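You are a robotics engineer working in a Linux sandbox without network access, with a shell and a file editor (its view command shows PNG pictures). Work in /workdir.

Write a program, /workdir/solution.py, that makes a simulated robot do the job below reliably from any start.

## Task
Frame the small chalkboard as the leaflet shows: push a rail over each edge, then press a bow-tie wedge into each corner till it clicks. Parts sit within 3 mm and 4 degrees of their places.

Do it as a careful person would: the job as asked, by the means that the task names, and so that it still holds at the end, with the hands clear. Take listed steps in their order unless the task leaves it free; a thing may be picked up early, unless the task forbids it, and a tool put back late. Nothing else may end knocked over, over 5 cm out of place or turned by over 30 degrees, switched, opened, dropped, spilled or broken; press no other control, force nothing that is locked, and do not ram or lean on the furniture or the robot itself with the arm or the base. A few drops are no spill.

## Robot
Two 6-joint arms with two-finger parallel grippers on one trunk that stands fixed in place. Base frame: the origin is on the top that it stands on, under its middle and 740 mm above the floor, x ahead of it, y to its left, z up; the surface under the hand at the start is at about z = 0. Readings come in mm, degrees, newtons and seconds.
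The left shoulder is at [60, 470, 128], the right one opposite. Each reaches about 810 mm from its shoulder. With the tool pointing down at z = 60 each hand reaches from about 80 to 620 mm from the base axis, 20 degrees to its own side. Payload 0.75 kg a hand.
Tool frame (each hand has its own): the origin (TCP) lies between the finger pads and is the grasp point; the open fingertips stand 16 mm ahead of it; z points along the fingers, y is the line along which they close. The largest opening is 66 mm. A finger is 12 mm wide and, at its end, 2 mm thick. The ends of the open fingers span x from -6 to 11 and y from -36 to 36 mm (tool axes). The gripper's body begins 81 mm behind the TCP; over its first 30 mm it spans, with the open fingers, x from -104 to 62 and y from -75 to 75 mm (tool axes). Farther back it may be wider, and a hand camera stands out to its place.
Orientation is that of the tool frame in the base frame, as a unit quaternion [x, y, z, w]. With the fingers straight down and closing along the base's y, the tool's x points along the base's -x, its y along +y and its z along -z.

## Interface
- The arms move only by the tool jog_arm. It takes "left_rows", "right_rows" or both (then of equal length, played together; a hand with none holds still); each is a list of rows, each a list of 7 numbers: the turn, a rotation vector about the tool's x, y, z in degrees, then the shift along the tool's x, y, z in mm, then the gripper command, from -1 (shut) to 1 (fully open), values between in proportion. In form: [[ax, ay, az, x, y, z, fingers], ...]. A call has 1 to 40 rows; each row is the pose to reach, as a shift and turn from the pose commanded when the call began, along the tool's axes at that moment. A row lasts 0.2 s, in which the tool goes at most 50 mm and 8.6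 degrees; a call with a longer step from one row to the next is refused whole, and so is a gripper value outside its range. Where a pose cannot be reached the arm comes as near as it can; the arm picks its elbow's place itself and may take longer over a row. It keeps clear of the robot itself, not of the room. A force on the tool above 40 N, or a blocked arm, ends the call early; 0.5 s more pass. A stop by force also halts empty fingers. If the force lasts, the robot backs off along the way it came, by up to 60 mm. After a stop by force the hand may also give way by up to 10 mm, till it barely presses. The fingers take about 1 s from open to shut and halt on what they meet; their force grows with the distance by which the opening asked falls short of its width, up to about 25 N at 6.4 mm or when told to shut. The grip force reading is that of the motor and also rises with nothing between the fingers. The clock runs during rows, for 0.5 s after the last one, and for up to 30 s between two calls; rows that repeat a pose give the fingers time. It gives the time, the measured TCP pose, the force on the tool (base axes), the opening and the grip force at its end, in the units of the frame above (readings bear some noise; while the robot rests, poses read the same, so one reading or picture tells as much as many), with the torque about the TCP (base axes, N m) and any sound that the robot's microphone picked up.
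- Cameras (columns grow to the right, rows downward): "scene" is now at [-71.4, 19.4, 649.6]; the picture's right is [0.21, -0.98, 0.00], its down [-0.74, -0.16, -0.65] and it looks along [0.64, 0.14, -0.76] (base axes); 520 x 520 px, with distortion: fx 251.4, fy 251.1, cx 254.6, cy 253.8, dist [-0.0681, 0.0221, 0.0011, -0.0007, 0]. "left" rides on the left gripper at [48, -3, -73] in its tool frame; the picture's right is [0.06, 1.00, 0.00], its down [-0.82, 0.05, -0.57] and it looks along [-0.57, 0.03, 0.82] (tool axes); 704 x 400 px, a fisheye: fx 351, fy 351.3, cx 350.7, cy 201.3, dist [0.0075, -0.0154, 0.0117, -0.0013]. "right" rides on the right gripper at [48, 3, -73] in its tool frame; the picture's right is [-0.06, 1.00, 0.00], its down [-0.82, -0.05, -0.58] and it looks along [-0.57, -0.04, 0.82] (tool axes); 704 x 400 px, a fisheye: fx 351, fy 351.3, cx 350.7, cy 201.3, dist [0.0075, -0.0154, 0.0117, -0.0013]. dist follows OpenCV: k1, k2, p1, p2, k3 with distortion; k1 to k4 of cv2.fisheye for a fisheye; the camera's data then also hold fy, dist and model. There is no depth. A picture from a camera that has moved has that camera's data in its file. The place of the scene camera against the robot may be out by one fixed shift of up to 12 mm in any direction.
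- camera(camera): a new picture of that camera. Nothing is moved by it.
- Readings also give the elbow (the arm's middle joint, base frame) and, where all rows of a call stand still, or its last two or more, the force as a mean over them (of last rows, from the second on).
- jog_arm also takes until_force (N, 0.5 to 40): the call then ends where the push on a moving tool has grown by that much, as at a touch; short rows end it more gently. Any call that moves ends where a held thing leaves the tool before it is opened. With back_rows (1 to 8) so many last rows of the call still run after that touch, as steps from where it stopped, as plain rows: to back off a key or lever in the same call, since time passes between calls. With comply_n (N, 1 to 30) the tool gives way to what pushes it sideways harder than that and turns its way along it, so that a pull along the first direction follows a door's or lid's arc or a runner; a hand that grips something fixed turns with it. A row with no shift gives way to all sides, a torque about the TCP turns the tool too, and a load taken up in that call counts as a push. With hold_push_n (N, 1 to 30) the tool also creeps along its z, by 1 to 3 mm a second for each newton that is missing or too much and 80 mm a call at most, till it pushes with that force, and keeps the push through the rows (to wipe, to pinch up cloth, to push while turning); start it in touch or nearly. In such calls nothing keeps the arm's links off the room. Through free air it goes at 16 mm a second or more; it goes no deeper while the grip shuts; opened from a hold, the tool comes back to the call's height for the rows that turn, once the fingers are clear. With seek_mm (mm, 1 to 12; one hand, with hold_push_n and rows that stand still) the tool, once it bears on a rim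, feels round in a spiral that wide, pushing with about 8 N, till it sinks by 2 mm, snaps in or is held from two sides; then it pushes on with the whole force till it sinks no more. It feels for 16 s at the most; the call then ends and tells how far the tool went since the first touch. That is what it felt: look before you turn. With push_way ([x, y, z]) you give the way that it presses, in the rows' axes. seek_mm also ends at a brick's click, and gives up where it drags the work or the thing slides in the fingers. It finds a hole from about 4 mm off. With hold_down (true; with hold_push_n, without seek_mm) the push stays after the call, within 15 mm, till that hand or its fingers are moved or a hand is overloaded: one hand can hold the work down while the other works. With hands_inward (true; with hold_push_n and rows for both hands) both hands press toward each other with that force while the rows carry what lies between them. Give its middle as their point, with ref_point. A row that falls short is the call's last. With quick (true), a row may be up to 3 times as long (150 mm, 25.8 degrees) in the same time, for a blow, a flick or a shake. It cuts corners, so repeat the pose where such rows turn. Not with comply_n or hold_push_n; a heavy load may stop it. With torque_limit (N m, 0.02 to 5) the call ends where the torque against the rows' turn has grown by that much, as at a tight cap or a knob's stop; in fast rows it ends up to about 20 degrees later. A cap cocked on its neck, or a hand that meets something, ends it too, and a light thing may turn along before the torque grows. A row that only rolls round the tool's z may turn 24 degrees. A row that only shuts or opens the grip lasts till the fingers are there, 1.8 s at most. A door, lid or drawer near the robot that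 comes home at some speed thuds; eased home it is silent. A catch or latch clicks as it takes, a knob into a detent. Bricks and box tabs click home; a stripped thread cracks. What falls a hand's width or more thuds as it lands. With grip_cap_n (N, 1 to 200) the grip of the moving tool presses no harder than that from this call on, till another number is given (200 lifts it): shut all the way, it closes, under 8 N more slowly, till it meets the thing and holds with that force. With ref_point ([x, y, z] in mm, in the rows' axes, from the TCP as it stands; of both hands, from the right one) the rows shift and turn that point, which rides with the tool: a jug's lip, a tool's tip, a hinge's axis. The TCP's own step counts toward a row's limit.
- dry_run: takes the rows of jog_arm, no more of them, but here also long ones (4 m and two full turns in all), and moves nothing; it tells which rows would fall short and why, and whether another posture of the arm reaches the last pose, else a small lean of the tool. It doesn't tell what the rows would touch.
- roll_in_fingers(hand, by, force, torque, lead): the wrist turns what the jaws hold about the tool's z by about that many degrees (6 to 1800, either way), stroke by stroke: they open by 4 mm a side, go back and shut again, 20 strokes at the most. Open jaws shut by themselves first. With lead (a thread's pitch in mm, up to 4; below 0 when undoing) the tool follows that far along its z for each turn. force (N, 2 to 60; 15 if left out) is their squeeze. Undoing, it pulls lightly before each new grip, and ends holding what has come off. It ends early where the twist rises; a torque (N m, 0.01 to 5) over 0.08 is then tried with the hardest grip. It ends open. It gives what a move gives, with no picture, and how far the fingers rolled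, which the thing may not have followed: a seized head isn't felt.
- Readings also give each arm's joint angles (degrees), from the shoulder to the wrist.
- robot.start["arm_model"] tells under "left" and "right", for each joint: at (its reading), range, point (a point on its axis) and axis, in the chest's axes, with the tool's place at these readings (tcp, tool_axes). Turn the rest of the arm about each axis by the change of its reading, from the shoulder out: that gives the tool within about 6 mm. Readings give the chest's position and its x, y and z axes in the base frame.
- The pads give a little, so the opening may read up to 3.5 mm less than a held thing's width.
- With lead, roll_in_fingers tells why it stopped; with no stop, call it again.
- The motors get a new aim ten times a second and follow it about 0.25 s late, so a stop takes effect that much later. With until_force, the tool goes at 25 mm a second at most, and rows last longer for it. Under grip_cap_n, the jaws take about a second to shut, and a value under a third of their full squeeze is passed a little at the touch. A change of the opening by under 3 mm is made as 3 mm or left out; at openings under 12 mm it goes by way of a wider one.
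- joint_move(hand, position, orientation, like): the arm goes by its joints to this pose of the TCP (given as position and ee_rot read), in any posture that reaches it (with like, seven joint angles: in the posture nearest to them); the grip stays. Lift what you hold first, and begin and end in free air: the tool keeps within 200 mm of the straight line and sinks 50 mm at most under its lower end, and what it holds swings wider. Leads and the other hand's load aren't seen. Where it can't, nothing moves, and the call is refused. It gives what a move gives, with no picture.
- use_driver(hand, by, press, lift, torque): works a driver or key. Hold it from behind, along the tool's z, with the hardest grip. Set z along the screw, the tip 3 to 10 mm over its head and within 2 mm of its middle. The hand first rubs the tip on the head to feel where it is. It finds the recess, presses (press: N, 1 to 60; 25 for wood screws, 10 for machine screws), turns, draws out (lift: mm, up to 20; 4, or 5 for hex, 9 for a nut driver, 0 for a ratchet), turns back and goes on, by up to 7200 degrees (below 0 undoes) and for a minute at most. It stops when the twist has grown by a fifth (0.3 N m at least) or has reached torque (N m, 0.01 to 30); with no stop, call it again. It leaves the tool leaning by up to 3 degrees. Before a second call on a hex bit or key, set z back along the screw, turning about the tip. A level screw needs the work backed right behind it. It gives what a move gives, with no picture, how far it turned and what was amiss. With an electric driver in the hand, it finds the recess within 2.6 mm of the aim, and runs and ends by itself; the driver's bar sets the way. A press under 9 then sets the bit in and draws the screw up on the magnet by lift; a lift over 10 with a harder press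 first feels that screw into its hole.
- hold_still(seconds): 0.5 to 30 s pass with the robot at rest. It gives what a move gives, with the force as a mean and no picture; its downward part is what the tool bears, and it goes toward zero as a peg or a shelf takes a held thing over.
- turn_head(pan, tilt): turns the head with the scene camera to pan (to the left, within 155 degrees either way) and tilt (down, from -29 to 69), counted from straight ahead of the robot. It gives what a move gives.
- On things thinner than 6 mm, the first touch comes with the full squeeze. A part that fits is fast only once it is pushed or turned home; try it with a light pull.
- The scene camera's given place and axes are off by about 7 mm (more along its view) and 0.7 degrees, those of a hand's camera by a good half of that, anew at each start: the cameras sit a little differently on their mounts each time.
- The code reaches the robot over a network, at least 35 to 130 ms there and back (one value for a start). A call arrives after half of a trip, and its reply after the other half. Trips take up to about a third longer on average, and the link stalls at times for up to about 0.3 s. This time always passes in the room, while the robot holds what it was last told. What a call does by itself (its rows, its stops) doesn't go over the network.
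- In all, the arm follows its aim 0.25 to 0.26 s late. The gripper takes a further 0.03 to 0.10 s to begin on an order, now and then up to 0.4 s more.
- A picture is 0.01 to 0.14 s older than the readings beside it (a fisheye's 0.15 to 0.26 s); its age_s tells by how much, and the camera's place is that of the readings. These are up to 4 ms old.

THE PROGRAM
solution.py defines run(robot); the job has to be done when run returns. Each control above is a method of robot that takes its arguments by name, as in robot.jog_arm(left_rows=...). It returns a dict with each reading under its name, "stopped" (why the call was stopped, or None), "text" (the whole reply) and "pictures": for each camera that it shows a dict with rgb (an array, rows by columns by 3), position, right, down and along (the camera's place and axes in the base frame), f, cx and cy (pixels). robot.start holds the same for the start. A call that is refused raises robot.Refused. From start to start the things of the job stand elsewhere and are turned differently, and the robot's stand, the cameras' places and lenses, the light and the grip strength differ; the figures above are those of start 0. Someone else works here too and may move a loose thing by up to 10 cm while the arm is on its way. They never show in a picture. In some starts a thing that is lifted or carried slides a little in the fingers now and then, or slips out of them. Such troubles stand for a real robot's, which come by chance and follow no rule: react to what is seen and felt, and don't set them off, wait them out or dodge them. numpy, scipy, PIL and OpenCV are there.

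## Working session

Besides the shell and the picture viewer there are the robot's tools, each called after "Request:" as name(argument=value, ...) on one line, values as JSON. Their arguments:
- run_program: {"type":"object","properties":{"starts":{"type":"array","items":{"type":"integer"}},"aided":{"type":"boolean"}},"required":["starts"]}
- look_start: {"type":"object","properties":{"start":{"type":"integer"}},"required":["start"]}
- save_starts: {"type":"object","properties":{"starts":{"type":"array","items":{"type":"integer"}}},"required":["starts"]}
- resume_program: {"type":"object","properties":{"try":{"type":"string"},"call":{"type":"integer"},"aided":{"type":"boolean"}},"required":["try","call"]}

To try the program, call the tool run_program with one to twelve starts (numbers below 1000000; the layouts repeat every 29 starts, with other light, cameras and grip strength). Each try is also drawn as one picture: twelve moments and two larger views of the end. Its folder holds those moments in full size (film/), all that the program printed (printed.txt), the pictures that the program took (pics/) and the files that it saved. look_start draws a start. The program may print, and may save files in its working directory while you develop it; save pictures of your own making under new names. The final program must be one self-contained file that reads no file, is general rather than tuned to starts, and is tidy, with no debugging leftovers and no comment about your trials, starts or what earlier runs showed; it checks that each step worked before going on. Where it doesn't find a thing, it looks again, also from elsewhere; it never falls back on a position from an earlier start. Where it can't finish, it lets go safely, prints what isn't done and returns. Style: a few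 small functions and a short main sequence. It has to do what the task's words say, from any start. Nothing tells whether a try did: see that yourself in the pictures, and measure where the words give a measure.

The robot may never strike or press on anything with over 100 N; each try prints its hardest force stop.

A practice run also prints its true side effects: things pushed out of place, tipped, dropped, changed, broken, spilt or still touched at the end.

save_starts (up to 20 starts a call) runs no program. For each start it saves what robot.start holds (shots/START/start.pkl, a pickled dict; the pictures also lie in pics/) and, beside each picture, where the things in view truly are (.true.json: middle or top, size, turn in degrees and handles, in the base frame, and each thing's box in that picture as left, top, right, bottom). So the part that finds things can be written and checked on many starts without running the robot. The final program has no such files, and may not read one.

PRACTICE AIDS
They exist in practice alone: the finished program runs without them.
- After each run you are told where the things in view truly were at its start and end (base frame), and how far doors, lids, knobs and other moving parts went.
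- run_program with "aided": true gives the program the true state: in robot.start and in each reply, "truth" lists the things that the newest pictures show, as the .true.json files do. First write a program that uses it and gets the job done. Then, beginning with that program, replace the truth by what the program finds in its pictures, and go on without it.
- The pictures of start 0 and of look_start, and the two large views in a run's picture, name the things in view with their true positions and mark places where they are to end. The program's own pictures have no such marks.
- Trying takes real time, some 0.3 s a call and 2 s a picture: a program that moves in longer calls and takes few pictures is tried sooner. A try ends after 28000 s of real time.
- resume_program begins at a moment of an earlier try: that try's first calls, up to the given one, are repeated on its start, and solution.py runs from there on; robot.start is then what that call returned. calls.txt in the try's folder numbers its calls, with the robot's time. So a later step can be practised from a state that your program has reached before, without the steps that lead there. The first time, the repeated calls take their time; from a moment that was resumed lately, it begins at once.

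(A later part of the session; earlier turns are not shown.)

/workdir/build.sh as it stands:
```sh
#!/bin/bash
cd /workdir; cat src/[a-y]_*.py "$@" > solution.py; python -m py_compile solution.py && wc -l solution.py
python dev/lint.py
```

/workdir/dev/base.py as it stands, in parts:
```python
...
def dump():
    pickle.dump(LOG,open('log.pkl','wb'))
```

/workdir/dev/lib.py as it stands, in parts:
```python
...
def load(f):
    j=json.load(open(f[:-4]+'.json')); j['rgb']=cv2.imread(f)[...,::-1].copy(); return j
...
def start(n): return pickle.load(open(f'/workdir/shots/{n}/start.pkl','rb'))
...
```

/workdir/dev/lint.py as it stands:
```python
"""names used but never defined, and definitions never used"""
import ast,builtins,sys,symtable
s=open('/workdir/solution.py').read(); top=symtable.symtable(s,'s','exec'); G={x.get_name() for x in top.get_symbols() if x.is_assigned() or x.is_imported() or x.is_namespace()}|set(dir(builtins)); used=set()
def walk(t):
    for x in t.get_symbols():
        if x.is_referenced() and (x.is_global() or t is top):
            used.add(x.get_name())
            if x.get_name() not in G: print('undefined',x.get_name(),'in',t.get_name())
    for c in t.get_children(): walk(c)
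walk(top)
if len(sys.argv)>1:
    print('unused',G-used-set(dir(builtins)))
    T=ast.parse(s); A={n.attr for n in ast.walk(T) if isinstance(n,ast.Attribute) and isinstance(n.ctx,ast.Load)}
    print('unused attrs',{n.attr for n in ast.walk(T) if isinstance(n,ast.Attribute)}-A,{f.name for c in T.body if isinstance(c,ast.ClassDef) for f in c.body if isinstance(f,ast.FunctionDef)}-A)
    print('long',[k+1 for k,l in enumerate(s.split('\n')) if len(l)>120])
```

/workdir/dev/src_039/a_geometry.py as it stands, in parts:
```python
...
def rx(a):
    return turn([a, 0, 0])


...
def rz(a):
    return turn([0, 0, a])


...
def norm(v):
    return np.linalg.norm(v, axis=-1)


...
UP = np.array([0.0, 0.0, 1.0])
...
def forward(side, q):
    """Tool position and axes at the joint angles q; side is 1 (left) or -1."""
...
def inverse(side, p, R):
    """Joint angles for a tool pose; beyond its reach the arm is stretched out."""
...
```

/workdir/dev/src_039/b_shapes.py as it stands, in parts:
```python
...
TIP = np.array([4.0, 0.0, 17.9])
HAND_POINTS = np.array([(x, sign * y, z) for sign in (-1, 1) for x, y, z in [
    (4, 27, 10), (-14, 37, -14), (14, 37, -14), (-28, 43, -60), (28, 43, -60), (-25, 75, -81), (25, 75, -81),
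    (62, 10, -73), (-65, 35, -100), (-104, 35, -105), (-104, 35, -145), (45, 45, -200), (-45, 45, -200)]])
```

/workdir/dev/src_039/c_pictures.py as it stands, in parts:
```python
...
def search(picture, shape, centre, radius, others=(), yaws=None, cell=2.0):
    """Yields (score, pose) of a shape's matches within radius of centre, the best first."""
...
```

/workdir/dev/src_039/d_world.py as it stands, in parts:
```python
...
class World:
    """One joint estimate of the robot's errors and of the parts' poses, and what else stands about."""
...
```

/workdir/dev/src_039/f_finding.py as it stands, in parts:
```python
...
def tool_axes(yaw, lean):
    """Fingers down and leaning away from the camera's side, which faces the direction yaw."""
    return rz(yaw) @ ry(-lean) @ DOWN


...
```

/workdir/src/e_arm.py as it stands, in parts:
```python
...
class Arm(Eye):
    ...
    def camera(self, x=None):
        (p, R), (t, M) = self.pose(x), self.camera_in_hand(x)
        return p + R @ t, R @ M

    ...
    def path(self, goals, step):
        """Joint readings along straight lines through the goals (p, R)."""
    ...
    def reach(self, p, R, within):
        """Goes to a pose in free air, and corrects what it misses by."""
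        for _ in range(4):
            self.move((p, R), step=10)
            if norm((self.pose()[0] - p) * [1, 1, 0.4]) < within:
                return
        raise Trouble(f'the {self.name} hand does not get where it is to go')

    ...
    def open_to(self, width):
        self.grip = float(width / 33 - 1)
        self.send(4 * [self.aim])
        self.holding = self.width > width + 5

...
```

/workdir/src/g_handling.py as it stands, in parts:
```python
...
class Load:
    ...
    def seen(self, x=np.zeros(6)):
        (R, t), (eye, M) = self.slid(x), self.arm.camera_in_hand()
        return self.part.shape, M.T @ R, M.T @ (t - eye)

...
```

View /workdir/dev/m1.png

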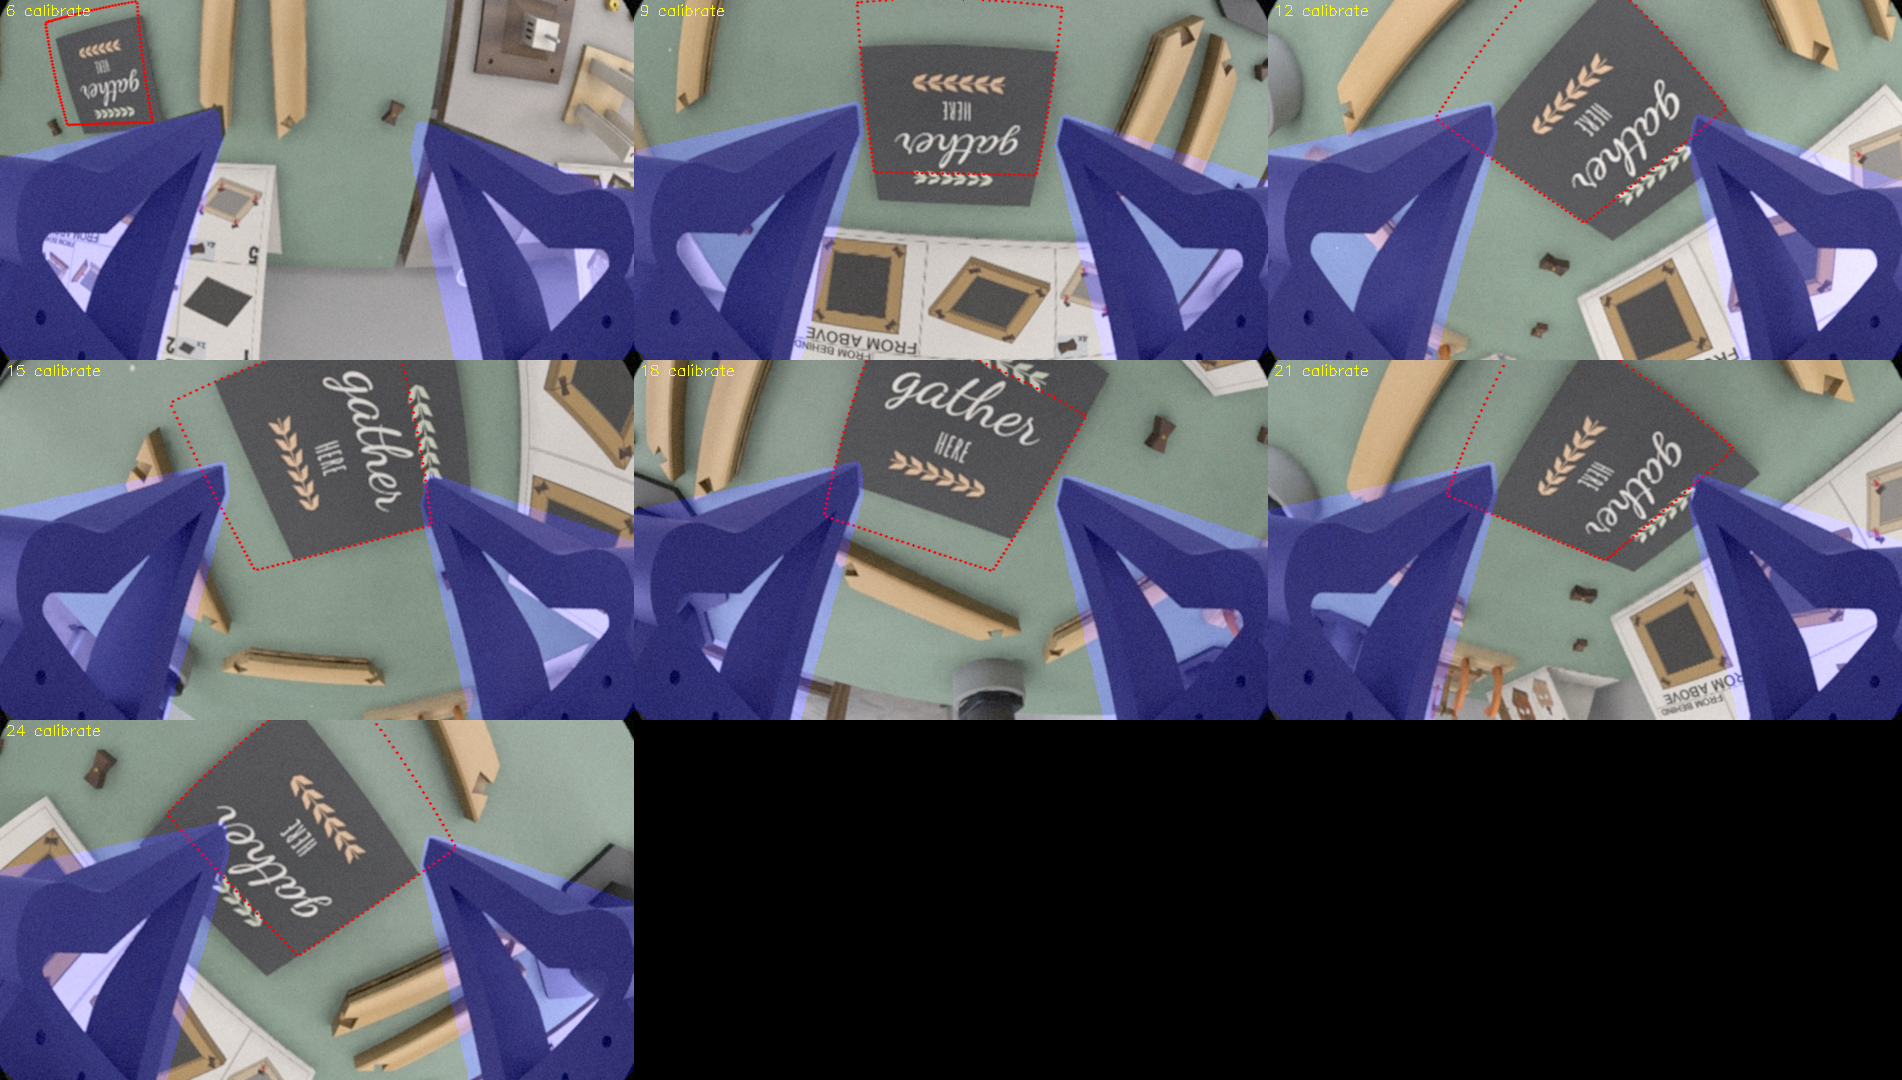

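```bash
cd /workdir; grep -h "measure" runs/043_*/trace.txt | awk '$0~/\] *$/' | grep -c . ; for f in runs/043_*/trace.txt runs/039_*/trace.txt; do awk '/calibrate/{p=1; printf "%s:", $3; next} p&&/measure/{gsub(/\[/,"",$4); printf " %s", $4; next} p&&!/move|#/{p=0; printf " | "}' $f; echo; done
python - <<'EOF'
import pickle
s=pickle.load(open('/workdir/shots/0/start.pkl','rb'))
print([j['range'] for j in s['arm_model']['left']['joints']] if 'joints' in s['arm_model']['left'] else s['arm_model']['left'])
EOF
cat > dev/reachmap.py <<'EOF'
def run(robot):
    import pickle
    W=World(robot); A=W.left; out=[]
    for r in (105,120,135,150,170,200):
        for yaw in range(0,181,30):
            for lean in range(-50,51,10):
                M=tool_axes(yaw,lean); pad=UP*(4-3*M[2,2]+5*abs(M[2,0])); p=np.array([60+r,470,0])+pad-M@(TIP-3*UP); q=inverse(1,p,M)
                if not (q[2]<185 and q[4]<135 and abs(q[3])<120): continue
                rows=A.rows([forward(1,x) for x in A.path([(p,M)],400)])
                t=robot.dry_run(left_rows=rows)['text']; out.append((r,yaw,lean,p,M,q,len(rows),t))
    pickle.dump(out,open('reach.pkl','wb')); print(len(out))
EOF
./build.sh dev/reachmap.py
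```

```text
318
left: 1.01 1.03 1. 0.98 1. 1. | right: 0.65 0.96 0.85 | 
left: 1. 1.01 1.02 0.97 0.98 1. | right: 0.78 0.95 0.83 | 
left: 1.02 1. 1.02 0.97 0.81 1.02 | right: 0.75 0.98 0.82 | 
left: 1. 1.01 0.89 1. 0.88 1.01 | right: 0.75 0.97 0.82 | 
left: 1.01 1. 0.95 0.92 0.89 1.01 | right: 0.98 0.95 0.98 | 
left: 0.54 0.59 0.45 0.47 0.54 0.55 | right: 0.77 0.81 0.68 | 
left: 1. 1. 1.01 0.84 0.95 1.01 | right: 0.82 0.97 0.82 | 
left: 1.01 1. 0.92 0.97 0.98 1.02 | right: 0.97 0.93 0.96 0.95 | 
left: 1.02 1.01 0.98 0.94 0.89 1. | right: 0.68 0.98 0.88 | 
left: 1.09 1.01 0.97 0.96 0.98 1. | right: 0.98 0.91 0.98 0.86 | 
left: 1.01 1.01 1. 0.94 0.98 1.02 | right: 0.9 0.86 0.8 | 
left: 1.01 1.01 0.96 0.98 0.91 1.01 | right: 0.69 0.94 0.82 | 
left: 1.02 1. 0.94 0.96 0.97 1.01 | right: 0.97 0.81 0.91 0.97 | 
left: 1. 1. 1.02 0.87 0.91 1.02 | right: 0.98 0.94 0.97 | 
{'at': [24.68, -15.15, 0.0, 92.59, 0.08, 103.03, 24.53], 'range': [[-175.0, 175.0], [-104.0, 70.0], [0.0, 0.0], [2.0, 178.0], [-175.0, 175.0], [-105.0, 126.0], [-175.0, 175.0]], 'point': [[60.0, 470.0, -48.0], [60.0, 470.0, 0.0], [60.0, 470.0, 0.0], [41.0, 478.7, 305.2], [218.4, 397.2, 348.7], [307.0, 356.5, 370.4], [306.2, 356.7, 265.7]], 'axis': [[0.0, 0.0, -1.0], [0.4175, 0.9087, 0.0], [0.0, 0.0, 0.0], [0.4175, 0.9087, 0.0], [-0.8869, 0.4075, -0.2175], [0.4177, 0.9086, -0.0014], [0.0079, -0.0021, 1.0]], 'slides': [False, False, False, False, False, False, False], 'tcp': [305.5, 356.9, 170.7], 'tool_axes': [[-1.0, 0.0021, 0.0071], [0.0021, 1.0, 0.0021], [-0.0071, 0.0021, -1.0]]}
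1548 solution.py
```

Request:
resume_program(try="043_start14", call=2)

```text
start 14: the program crashed; ended at 9 s after 0 calls; force stops 0; side effects: none; picture: runs/044_start14/film.png
truly, at the start (base frame, mm): grooved frame rail middle [300.0, 372.0, 11.0], turned -176.0 degrees; grooved frame rail middle [373.0, -46.0, 11.0], turned 2.0 degrees; grooved frame rail middle [284.0, -119.0, 11.0], turned -2.0 degrees; grooved frame rail middle [298.0, 282.0, 11.0], turned 177.0 degrees; bow-tie wedge middle [468.0, 353.0, 7.0], turned 3.0 degrees; bow-tie wedge middle [191.0, 451.0, 7.0], turned -97.0 degrees; bow-tie wedge middle [507.0, -139.0, 7.0], turned 157.0 degrees; bow-tie wedge middle [361.0, -235.0, 7.0], turned 22.0 degrees; small lettered chalkboard middle [360.0, 125.0, 8.0], turned -90.0 degrees; pumpkin rib middle [300.0, -349.0, 67.0], turned 90.0 degrees; frame leaflet middle [602.0, 119.0, 133.0], turned -89.0 degrees; pumpkin rib middle [365.0, -349.0, 67.0], turned 90.0 degrees; pumpkin rib middle [430.0, -349.0, 67.0], turned 90.0 degrees
truly, at the end (base frame, mm): grooved frame rail middle [300.0, 372.0, 11.0], turned -176.0 degrees; grooved frame rail middle [373.0, -46.0, 11.0], turned 2.0 degrees; grooved frame rail middle [284.0, -119.0, 11.0], turned -2.0 degrees; grooved frame rail middle [298.0, 282.0, 11.0], turned 177.0 degrees; bow-tie wedge middle [468.0, 353.0, 7.0], turned 3.0 degrees; bow-tie wedge middle [191.0, 451.0, 7.0], turned -97.0 degrees; bow-tie wedge middle [507.0, -139.0, 7.0], turned 157.0 degrees; bow-tie wedge middle [361.0, -235.0, 7.0], turned 22.0 degrees; pumpkin rib middle [300.0, -349.0, 67.0], turned 90.0 degrees; pumpkin rib middle [365.0, -349.0, 67.0], turned 90.0 degrees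; pumpkin rib middle [430.0, -349.0, 67.0], turned 90.0 degrees; slotted oak stand middle [365.0, -535.0, 64.0], turned -90.0 degrees; lantern roof middle [285.0, 672.0, 34.0], turned -88.0 degrees; carrying ring middle [150.0, 730.0, 24.0], turned -60.0 degrees; grooved corner post middle [310.0, 800.0, 70.0], turned 0.0 degrees; grooved corner post middle [380.0, 800.0, 70.0], turned 90.0 degrees
Traceback (most recent call last):
  File "solution.py", line 1540, in run
    W=World(robot); A=W.left; out=[]
  File "solution.py", line 374, in __init__
    self.left, self.right, self.head = Arm(self, 'left'), Arm(self, 'right'), Head(self)
                                       ~~~^^^^^^^^^^^^^^
  File "solution.py", line 569, in __init__
    picture = Picture(self.robot.start['pictures'][name])
                      ~~~~~~~~~~~~~~~~~~~~~~~~~~~~^^^^^^
KeyError: 'left'
```

```bash
cd /workdir; sed -i "s/    W=World(robot);/    robot.start['pictures']={n:robot.camera(camera=n)['pictures'][n] for n in('left','right')}; W=World(robot);/" dev/reachmap.py; ./build.sh dev/reachmap.py
```

```text
1548 solution.py
```

Request:
resume_program(try="043_start14", call=2)

```text
start 14: the program ran to its end; ended at 32 s after 457 calls; force stops 0; side effects: none; picture: runs/045_start14/film.png
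truly, at the start (base frame, mm): grooved frame rail middle [300.0, 372.0, 11.0], turned -176.0 degrees; grooved frame rail middle [373.0, -46.0, 11.0], turned 2.0 degrees; grooved frame rail middle [284.0, -119.0, 11.0], turned -2.0 degrees; grooved frame rail middle [298.0, 282.0, 11.0], turned 177.0 degrees; bow-tie wedge middle [468.0, 353.0, 7.0], turned 3.0 degrees; bow-tie wedge middle [191.0, 451.0, 7.0], turned -97.0 degrees; bow-tie wedge middle [507.0, -139.0, 7.0], turned 157.0 degrees; bow-tie wedge middle [361.0, -235.0, 7.0], turned 22.0 degrees; small lettered chalkboard middle [360.0, 125.0, 8.0], turned -90.0 degrees; pumpkin rib middle [300.0, -349.0, 67.0], turned 90.0 degrees; frame leaflet middle [602.0, 119.0, 133.0], turned -89.0 degrees; pumpkin rib middle [365.0, -349.0, 67.0], turned 90.0 degrees; pumpkin rib middle [430.0, -349.0, 67.0], turned 90.0 degrees
truly, at the end (base frame, mm): grooved frame rail middle [300.0, 372.0, 11.0], turned -176.0 degrees; grooved frame rail middle [373.0, -46.0, 11.0], turned 2.0 degrees; grooved frame rail middle [284.0, -119.0, 11.0], turned -2.0 degrees; grooved frame rail middle [298.0, 282.0, 11.0], turned 177.0 degrees; bow-tie wedge middle [468.0, 353.0, 7.0], turned 3.0 degrees; bow-tie wedge middle [191.0, 451.0, 7.0], turned -97.0 degrees; bow-tie wedge middle [507.0, -139.0, 7.0], turned 157.0 degrees; bow-tie wedge middle [361.0, -235.0, 7.0], turned 22.0 degrees; pumpkin rib middle [300.0, -349.0, 67.0], turned 90.0 degrees; pumpkin rib middle [365.0, -349.0, 67.0], turned 90.0 degrees; pumpkin rib middle [430.0, -349.0, 67.0], turned 90.0 degrees; slotted oak stand middle [365.0, -535.0, 64.0], turned -90.0 degrees; lantern roof middle [285.0, 672.0, 34.0], turned -88.0 degrees; carrying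 ring middle [150.0, 730.0, 24.0], turned -60.0 degrees; grooved corner post middle [310.0, 800.0, 70.0], turned 0.0 degrees; grooved corner post middle [380.0, 800.0, 70.0], turned 90.0 degrees
455
```

```bash
cd /workdir; python - <<'EOF'
import pickle,re,collections,numpy as np
O=pickle.load(open('runs/045_start14/reach.pkl','rb'))
C=collections.Counter(re.sub(r'[\d.]+','#',o[7])[:300] for o in O)
for k,v in C.most_common(8): print(v,k)
T={}
for r,yaw,lean,p,M,q,n,t in O:
    mine=q[1]<67 and 35<q[2]<173 and 12<q[4]<122 and abs(q[3])<85 and abs(q[5])<170
    ok=f'row {n}' not in t
    T[r,yaw,lean]=('O' if mine else 'o') if ok else ('X' if mine else 'x')
for yaw in range(0,181,30):
    print('%3d'%yaw,'   '.join('%d:'%r+''.join(T.get((r,yaw,l),'.') for l in range(-50,51,10)) for r in (105,120,135,150,170,200)))
EOF
```

```text
198 left hand would fall short: row # (row #: the arm would meet the robot's body; short by # mm and # degrees; no clear posture reaches the last pose from here)
126 every row is in reach
50 left hand would fall short: row # (row #: the arm would meet the robot's body; short by # mm and # degrees; no clear posture reaches the last pose from here; it does with the tool turned by [-#, #, #] degrees about the base axes)
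38 left hand would fall short: row # (row #: the arm would meet the robot's body; short by # mm and # degrees; no clear posture reaches the last pose from here; it does with the tool turned by [-#, #, -#] degrees about the base axes)
17 left hand would fall short: row # (row #: joint # at its end (# is at the shoulder); short by # mm and # degrees; no clear posture reaches the last pose from here; it does with the tool turned by [#, #, -#] degrees about the base axes)
10 left hand would fall short: row # (row #: the arm would meet the robot's body; short by # mm and # degrees; no clear posture reaches the last pose from here; it does with the tool turned by [#, #, -#] degrees about the base axes)
6 left hand would fall short: row # (row #: the arm would meet the robot's body; short by # mm and # degrees; no clear posture reaches the last pose from here; it does with the tool turned by [#, #, #] degrees about the base axes)
5 left hand would fall short: row # (row #: the arm would meet the robot's body; short by # mm and # degrees; another posture of the arm reaches the last pose)
  0 105:XXXXXXXxxxx   120:OOOOOXXXxxx   135:OOOOOOXXxxx   150:OOOOOOOXxx.   170:OOOOOOOXxx.   200:OOOOOOOOXx.
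 30 105:XXXXXXXXxxx   120:XXXXXXXXxxx   135:OOOOXXXXXxx   150:OOOOOXXXXxx   170:OOOOOOOXXXx   200:OOOOOOOOOXX
 60 105:XXXXXXXXXXX   120:XXXXXXXXXXX   135:XXXXXXXXXXX   150:OOXXXXXXXXX   170:OOOOOOXXXXX   200:OOOOOOOOOXX
 90 105:XXXXXXXXXXX   120:XXXXXXXXXXX   135:XXXXXXXXXXX   150:XXXXXXXXXXX   170:XXXOOOOOXXX   200:OOOOOOOOOOO
120 105:XXXXXXXXXXX   120:XXXXXXXXXXX   135:XXXXXXXXXXX   150:XXXXXXXXXOO   170:XXXXXXOOOOO   200:XXXOOOOOOOO
150 105:xxxXXXXXxxx   120:xxxXXXXXXxx   135:xxxXXXXXOoo   150:xxXXXXXOOoo   170:xxXXXOOOOOo   200:XXXXOOOOOOO
180 105:xxxxxxxxxxx   120:xxxxxxxxxxx   135:xxxxxxxxxxx   150:.xxxxxxxxxx   170:.xxxxxxxxxx   200:..xxxxxxxxx
```

```bash
cd /workdir; python - <<'EOF'
import glob,json,numpy as np
for s in range(29):
    fs=glob.glob(f'shots/{s}/pics/*.true.json'); seen={}
    for f in fs:
        d=json.load(open(f)); d=d if isinstance(d,list) else d.get('things',d)
        for t in d:
            if t['name'].endswith(('wedge','rail')): seen[tuple(t['centre'])]=t
    out=[]
    for c,t in seen.items():
        for sd in(1,-1):
            v=np.array(c[:2])-[60,470*sd]; r=np.hypot(*v)
            if r<200: out.append('%s r%d rel%d'%(t['name'][-5:],r,abs((t['yaw']+(45+90 if 'wedge' in t['name'] else 0)-np.degrees(np.arctan2(v[1],v[0]))+90)%180-90)))
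    print(s,len(seen),out,end=' | ')
EOF
```

```text
0 8 [] | 1 8 [] | 2 8 [] | 3 8 ['wedge r160 rel77'] | 4 8 [] | 5 8 [] | 6 8 [] | 7 8 ['wedge r193 rel48'] | 8 8 [] | 9 8 [] | 10 8 [] | 11 8 ['wedge r168 rel9'] | 12 8 [] | 13 8 [] | 14 8 ['wedge r132 rel46'] | 15 8 ['wedge r143 rel16'] | 16 8 ['wedge r144 rel59'] | 17 8 [] | 18 8 [] | 19 8 [] | 20 8 [] | 21 8 ['wedge r136 rel45'] | 22 8 [] | 23 8 [] | 24 8 ['wedge r140 rel10'] | 25 8 [] | 26 8 ['wedge r127 rel75'] | 27 8 [] | 28 8 ['wedge r126 rel36'] | 
```

```bash
cd /workdir; cat > dev/reachmap.py <<'EOF'
def run(robot):
    import re
    robot.start['pictures']={n:robot.camera(camera=n)['pictures'][n] for n in('left','right')}; W=World(robot); A=W.left
    for opening,az,h in (66,0,4),(38,0,4),(0,0,4),(0,0,14),(38,-20,4),(38,20,4):
      A.open_to(opening)
      for roll in ((0,20,35) if (opening,az)==(38,0) else (0,)):
        print('open',opening,'az',az,'h',h,'roll',roll)
        for yaw in (0,15,30,45,60,90,120,150) if az==0 else (-45,0,45):
            line=[]
            for lean in (0,-20,-35,-50):
                M=rz(az)@rz(yaw)@rx(roll)@tool_axes(0,lean*(1 if yaw<100 else -1)); pad=UP*(h-3*M[2,2]+5*abs(M[2,0]))
                rs=np.arange(190,80,-4); poses=[(np.array([60,470,0])+rz(az)[:,0]*r+pad-M@(TIP-3*UP),M) for r in rs]
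                pre=[forward(1,x) for x in A.path([poses[0]],400)]
                t=robot.dry_run(left_rows=A.rows(pre+poses))['text']; m=re.search(r'rows? (\d+)',t[20:]) if 'short' in t else None
                line.append('%3d%s'%(rs[max(0,int(m[1])-len(pre)-1)],'j' if 'joint' in t else ' ') if m else ' - ')
            print('  yaw %3d'%yaw,*line)
    print(t)
EOF
./build.sh dev/reachmap.py
```

```text
1554 solution.py
```

Request:
resume_program(try="043_start14", call=2)

```text
start 14: the program ran to its end; ended at 30 s after 224 calls; force stops 0; side effects: none; picture: runs/046_start14/film.png
truly, at the start (base frame, mm): grooved frame rail middle [300.0, 372.0, 11.0], turned -176.0 degrees; grooved frame rail middle [373.0, -46.0, 11.0], turned 2.0 degrees; grooved frame rail middle [284.0, -119.0, 11.0], turned -2.0 degrees; grooved frame rail middle [298.0, 282.0, 11.0], turned 177.0 degrees; bow-tie wedge middle [468.0, 353.0, 7.0], turned 3.0 degrees; bow-tie wedge middle [191.0, 451.0, 7.0], turned -97.0 degrees; bow-tie wedge middle [507.0, -139.0, 7.0], turned 157.0 degrees; bow-tie wedge middle [361.0, -235.0, 7.0], turned 22.0 degrees; small lettered chalkboard middle [360.0, 125.0, 8.0], turned -90.0 degrees; pumpkin rib middle [300.0, -349.0, 67.0], turned 90.0 degrees; frame leaflet middle [602.0, 119.0, 133.0], turned -89.0 degrees; pumpkin rib middle [365.0, -349.0, 67.0], turned 90.0 degrees; pumpkin rib middle [430.0, -349.0, 67.0], turned 90.0 degrees
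truly, at the end (base frame, mm): grooved frame rail middle [300.0, 372.0, 11.0], turned -176.0 degrees; grooved frame rail middle [373.0, -46.0, 11.0], turned 2.0 degrees; grooved frame rail middle [284.0, -119.0, 11.0], turned -2.0 degrees; grooved frame rail middle [298.0, 282.0, 11.0], turned 177.0 degrees; bow-tie wedge middle [468.0, 353.0, 7.0], turned 3.0 degrees; bow-tie wedge middle [191.0, 451.0, 7.0], turned -97.0 degrees; bow-tie wedge middle [507.0, -139.0, 7.0], turned 157.0 degrees; bow-tie wedge middle [361.0, -235.0, 7.0], turned 22.0 degrees; pumpkin rib middle [300.0, -349.0, 67.0], turned 90.0 degrees; pumpkin rib middle [365.0, -349.0, 67.0], turned 90.0 degrees; pumpkin rib middle [430.0, -349.0, 67.0], turned 90.0 degrees; slotted oak stand middle [365.0, -535.0, 64.0], turned -90.0 degrees; lantern roof middle [285.0, 672.0, 34.0], turned -88.0 degrees; carrying ring middle [150.0, 730.0, 24.0], turned -60.0 degrees; grooved corner post middle [310.0, 800.0, 70.0], turned 0.0 degrees; grooved corner post middle [380.0, 800.0, 70.0], turned 90.0 degrees
open 66 az 0 h 4 roll 0
  yaw   0 126  102   98   90 
  yaw  15 138  114  106   98 
  yaw  30 150  126  118  110 
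  yaw  45 162  142  130  126 
  yaw  60 166  154  142  134 
  yaw  90 162  170  170  166 
  yaw 120 166  154  146  138 
  yaw 150 158  134  122  114 
open 38 az 0 h 4 roll 0
  yaw   0 126  102   98   90 
  yaw  15 138  114  106   98 
  yaw  30 146  122  114  106 
  yaw  45 150  134  122  114 
  yaw  60 150  142  134  122 
  yaw  90 150  170  170  166 
  yaw 120 154  142  134  126 
  yaw 150 150  130  114  110 
open 38 az 0 h 4 roll 20
  yaw   0 126  106  102   98 
  yaw  15 130  110  106  102 
  yaw  30 130  114  110  106 
  yaw  45 130  118  114  114 
  yaw  60 130  122  118  118 
  yaw  90 126  130  130  134 
  yaw 120 134  118  114  114 
  yaw 150 134  114  110  106 
open 38 az 0 h 4 roll 35
  yaw   0 146  106  102   98 
  yaw  15 130  106  106  102 
  yaw  30 118  110  106  106 
  yaw  45 118  114  110  110 
  yaw  60 114  114  114  110 
  yaw  90 114  118  122  126 
  yaw 120 122  114  110  110 
  yaw 150 130  110  106  106 
open 0 az 0 h 4 roll 0
  yaw   0 126  102   98   90 
  yaw  15 134  110   98   94 
  yaw  30 134  114  102   98 
  yaw  45 134  122  110  102 
  yaw  60 130  122  114  106 
  yaw  90 134  170  170  166 
  yaw 120 138  122  114  110 
  yaw 150 138  118  106   98 
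open 0 az 0 h 14 roll 0
  yaw   0 126  102   98   98 
  yaw  15 134  110  102   98 
  yaw  30 134  114  102   98 
  yaw  45 134  122  110  102 
  yaw  60 130  122  114  106 
  yaw  90 130  126  166  166 
  yaw 120 138  122  118  110 
  yaw 150 134  118  106   98 
open 38 az -20 h 4 roll 0
  yaw -45 158  138  126  118 
  yaw   0 130  110  102   94 
  yaw  45 150  126  114  106 
open 38 az 20 h 4 roll 0
  yaw -45 154  130  118  110 
  yaw   0 130  106  102   94 
  yaw  45 158  138  126  118 
left hand would fall short: row 20, 21, 22, 23, 24, 25, 26, 27, 28, 29 (row 20: the arm would meet the robot's body; short by 5.0 mm and 0.0 degrees; no clear posture reaches the last pose from here)
```

```bash
cd /workdir/dev; cat > t39.py <<'EOF'
from lib import *
T={0:(126,102,98,90),15:(138,114,106,98),30:(146,122,114,106),45:(150,134,122,114),60:(150,142,134,122),90:(150,),120:(154,142,134,126),150:(150,130,114,110)}
for yaw,rs in T.items():
    out=[]
    for lean,r in zip((0,-20,-35,-50),rs):
        M=tool_axes(yaw,lean*(1 if yaw<100 else -1)); pad=UP*(4-3*M[2,2]+5*abs(M[2,0])); p=np.array([r,0,0])+pad-M@(TIP-3*UP)
        X=p+HAND_POINTS@M.T; d=norm(X[:,:2]); k=d.argmin(); out.append('%3d(%d z%d) low%d'%(d[k],k%13,X[k,2],X[HAND_POINTS[:,2]<-50,2].min()))
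    print(yaw,*out)
EOF
python t39.py; cd ..; cat > dev/reachmap.py <<'EOF'
def run(robot):
    import re
    robot.start['pictures']={n:robot.camera(camera=n)['pictures'][n] for n in('left','right')}; W=World(robot); A=W.left
    for opening,said in (66,66),(66,38),(66,10),(20,66),(20,20):
        A.open_to(opening); A.grip=said/33-1
        M=tool_axes(90,0); pad=UP*(4-3*M[2,2]+5*abs(M[2,0]))
        rs=np.arange(190,80,-4); poses=[(np.array([60+r,470,0])+pad-M@(TIP-3*UP),M) for r in rs]
        pre=[forward(1,x) for x in A.path([poses[0]],400)]
        t=robot.dry_run(left_rows=A.rows(pre+poses))['text']; m=re.search(r'rows? (\d+)',t[20:]); print(opening,said,rs[int(m[1])-len(pre)-1])
EOF
./build.sh dev/reachmap.py
```

```text
0  68(7 z94) low81  78(7 z110) low67 101(7 z114) low45  97(0 z12) low4
15  79(7 z94) low81  87(7 z110) low67 105(0 z13) low45  98(0 z12) low4
30  89(11 z221) low81  95(7 z110) low67 105(0 z13) low45  99(0 z12) low4
45  89(11 z221) low81 109(6 z105) low67 106(2 z38) low45  99(0 z12) low4
60  77(6 z102) low81  96(6 z105) low67 109(2 z38) low45 101(0 z12) low4
90  77(6 z102) low81
120  75(5 z102) low81  88(9 z158) low70  93(9 z169) low48 103(1 z42) low21
150  45(9 z126) low81  60(9 z158) low70  82(9 z169) low48 102(0 z12) low21
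1546 solution.py
```

Request:
resume_program(try="043_start14", call=2)

```text
start 14: the program ran to its end; ended at 17 s after 12 calls; force stops 0; side effects: none; picture: runs/047_start14/film.png
truly, at the start (base frame, mm): grooved frame rail middle [300.0, 372.0, 11.0], turned -176.0 degrees; grooved frame rail middle [373.0, -46.0, 11.0], turned 2.0 degrees; grooved frame rail middle [284.0, -119.0, 11.0], turned -2.0 degrees; grooved frame rail middle [298.0, 282.0, 11.0], turned 177.0 degrees; bow-tie wedge middle [468.0, 353.0, 7.0], turned 3.0 degrees; bow-tie wedge middle [191.0, 451.0, 7.0], turned -97.0 degrees; bow-tie wedge middle [507.0, -139.0, 7.0], turned 157.0 degrees; bow-tie wedge middle [361.0, -235.0, 7.0], turned 22.0 degrees; small lettered chalkboard middle [360.0, 125.0, 8.0], turned -90.0 degrees; pumpkin rib middle [300.0, -349.0, 67.0], turned 90.0 degrees; frame leaflet middle [602.0, 119.0, 133.0], turned -89.0 degrees; pumpkin rib middle [365.0, -349.0, 67.0], turned 90.0 degrees; pumpkin rib middle [430.0, -349.0, 67.0], turned 90.0 degrees
truly, at the end (base frame, mm): grooved frame rail middle [300.0, 372.0, 11.0], turned -176.0 degrees; grooved frame rail middle [373.0, -46.0, 11.0], turned 2.0 degrees; grooved frame rail middle [284.0, -119.0, 11.0], turned -2.0 degrees; grooved frame rail middle [298.0, 282.0, 11.0], turned 177.0 degrees; bow-tie wedge middle [468.0, 353.0, 7.0], turned 3.0 degrees; bow-tie wedge middle [191.0, 451.0, 7.0], turned -97.0 degrees; bow-tie wedge middle [507.0, -139.0, 7.0], turned 157.0 degrees; bow-tie wedge middle [361.0, -235.0, 7.0], turned 22.0 degrees; pumpkin rib middle [300.0, -349.0, 67.0], turned 90.0 degrees; pumpkin rib middle [365.0, -349.0, 67.0], turned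 90.0 degrees; pumpkin rib middle [430.0, -349.0, 67.0], turned 90.0 degrees; slotted oak stand middle [365.0, -535.0, 64.0], turned -90.0 degrees; lantern roof middle [285.0, 672.0, 34.0], turned -88.0 degrees; carrying ring middle [150.0, 730.0, 24.0], turned -60.0 degrees; grooved corner post middle [310.0, 800.0, 70.0], turned 0.0 degrees; grooved corner post middle [380.0, 800.0, 70.0], turned 90.0 degrees
66 66 162
66 38 162
66 10 162
20 66 138
20 20 138
```

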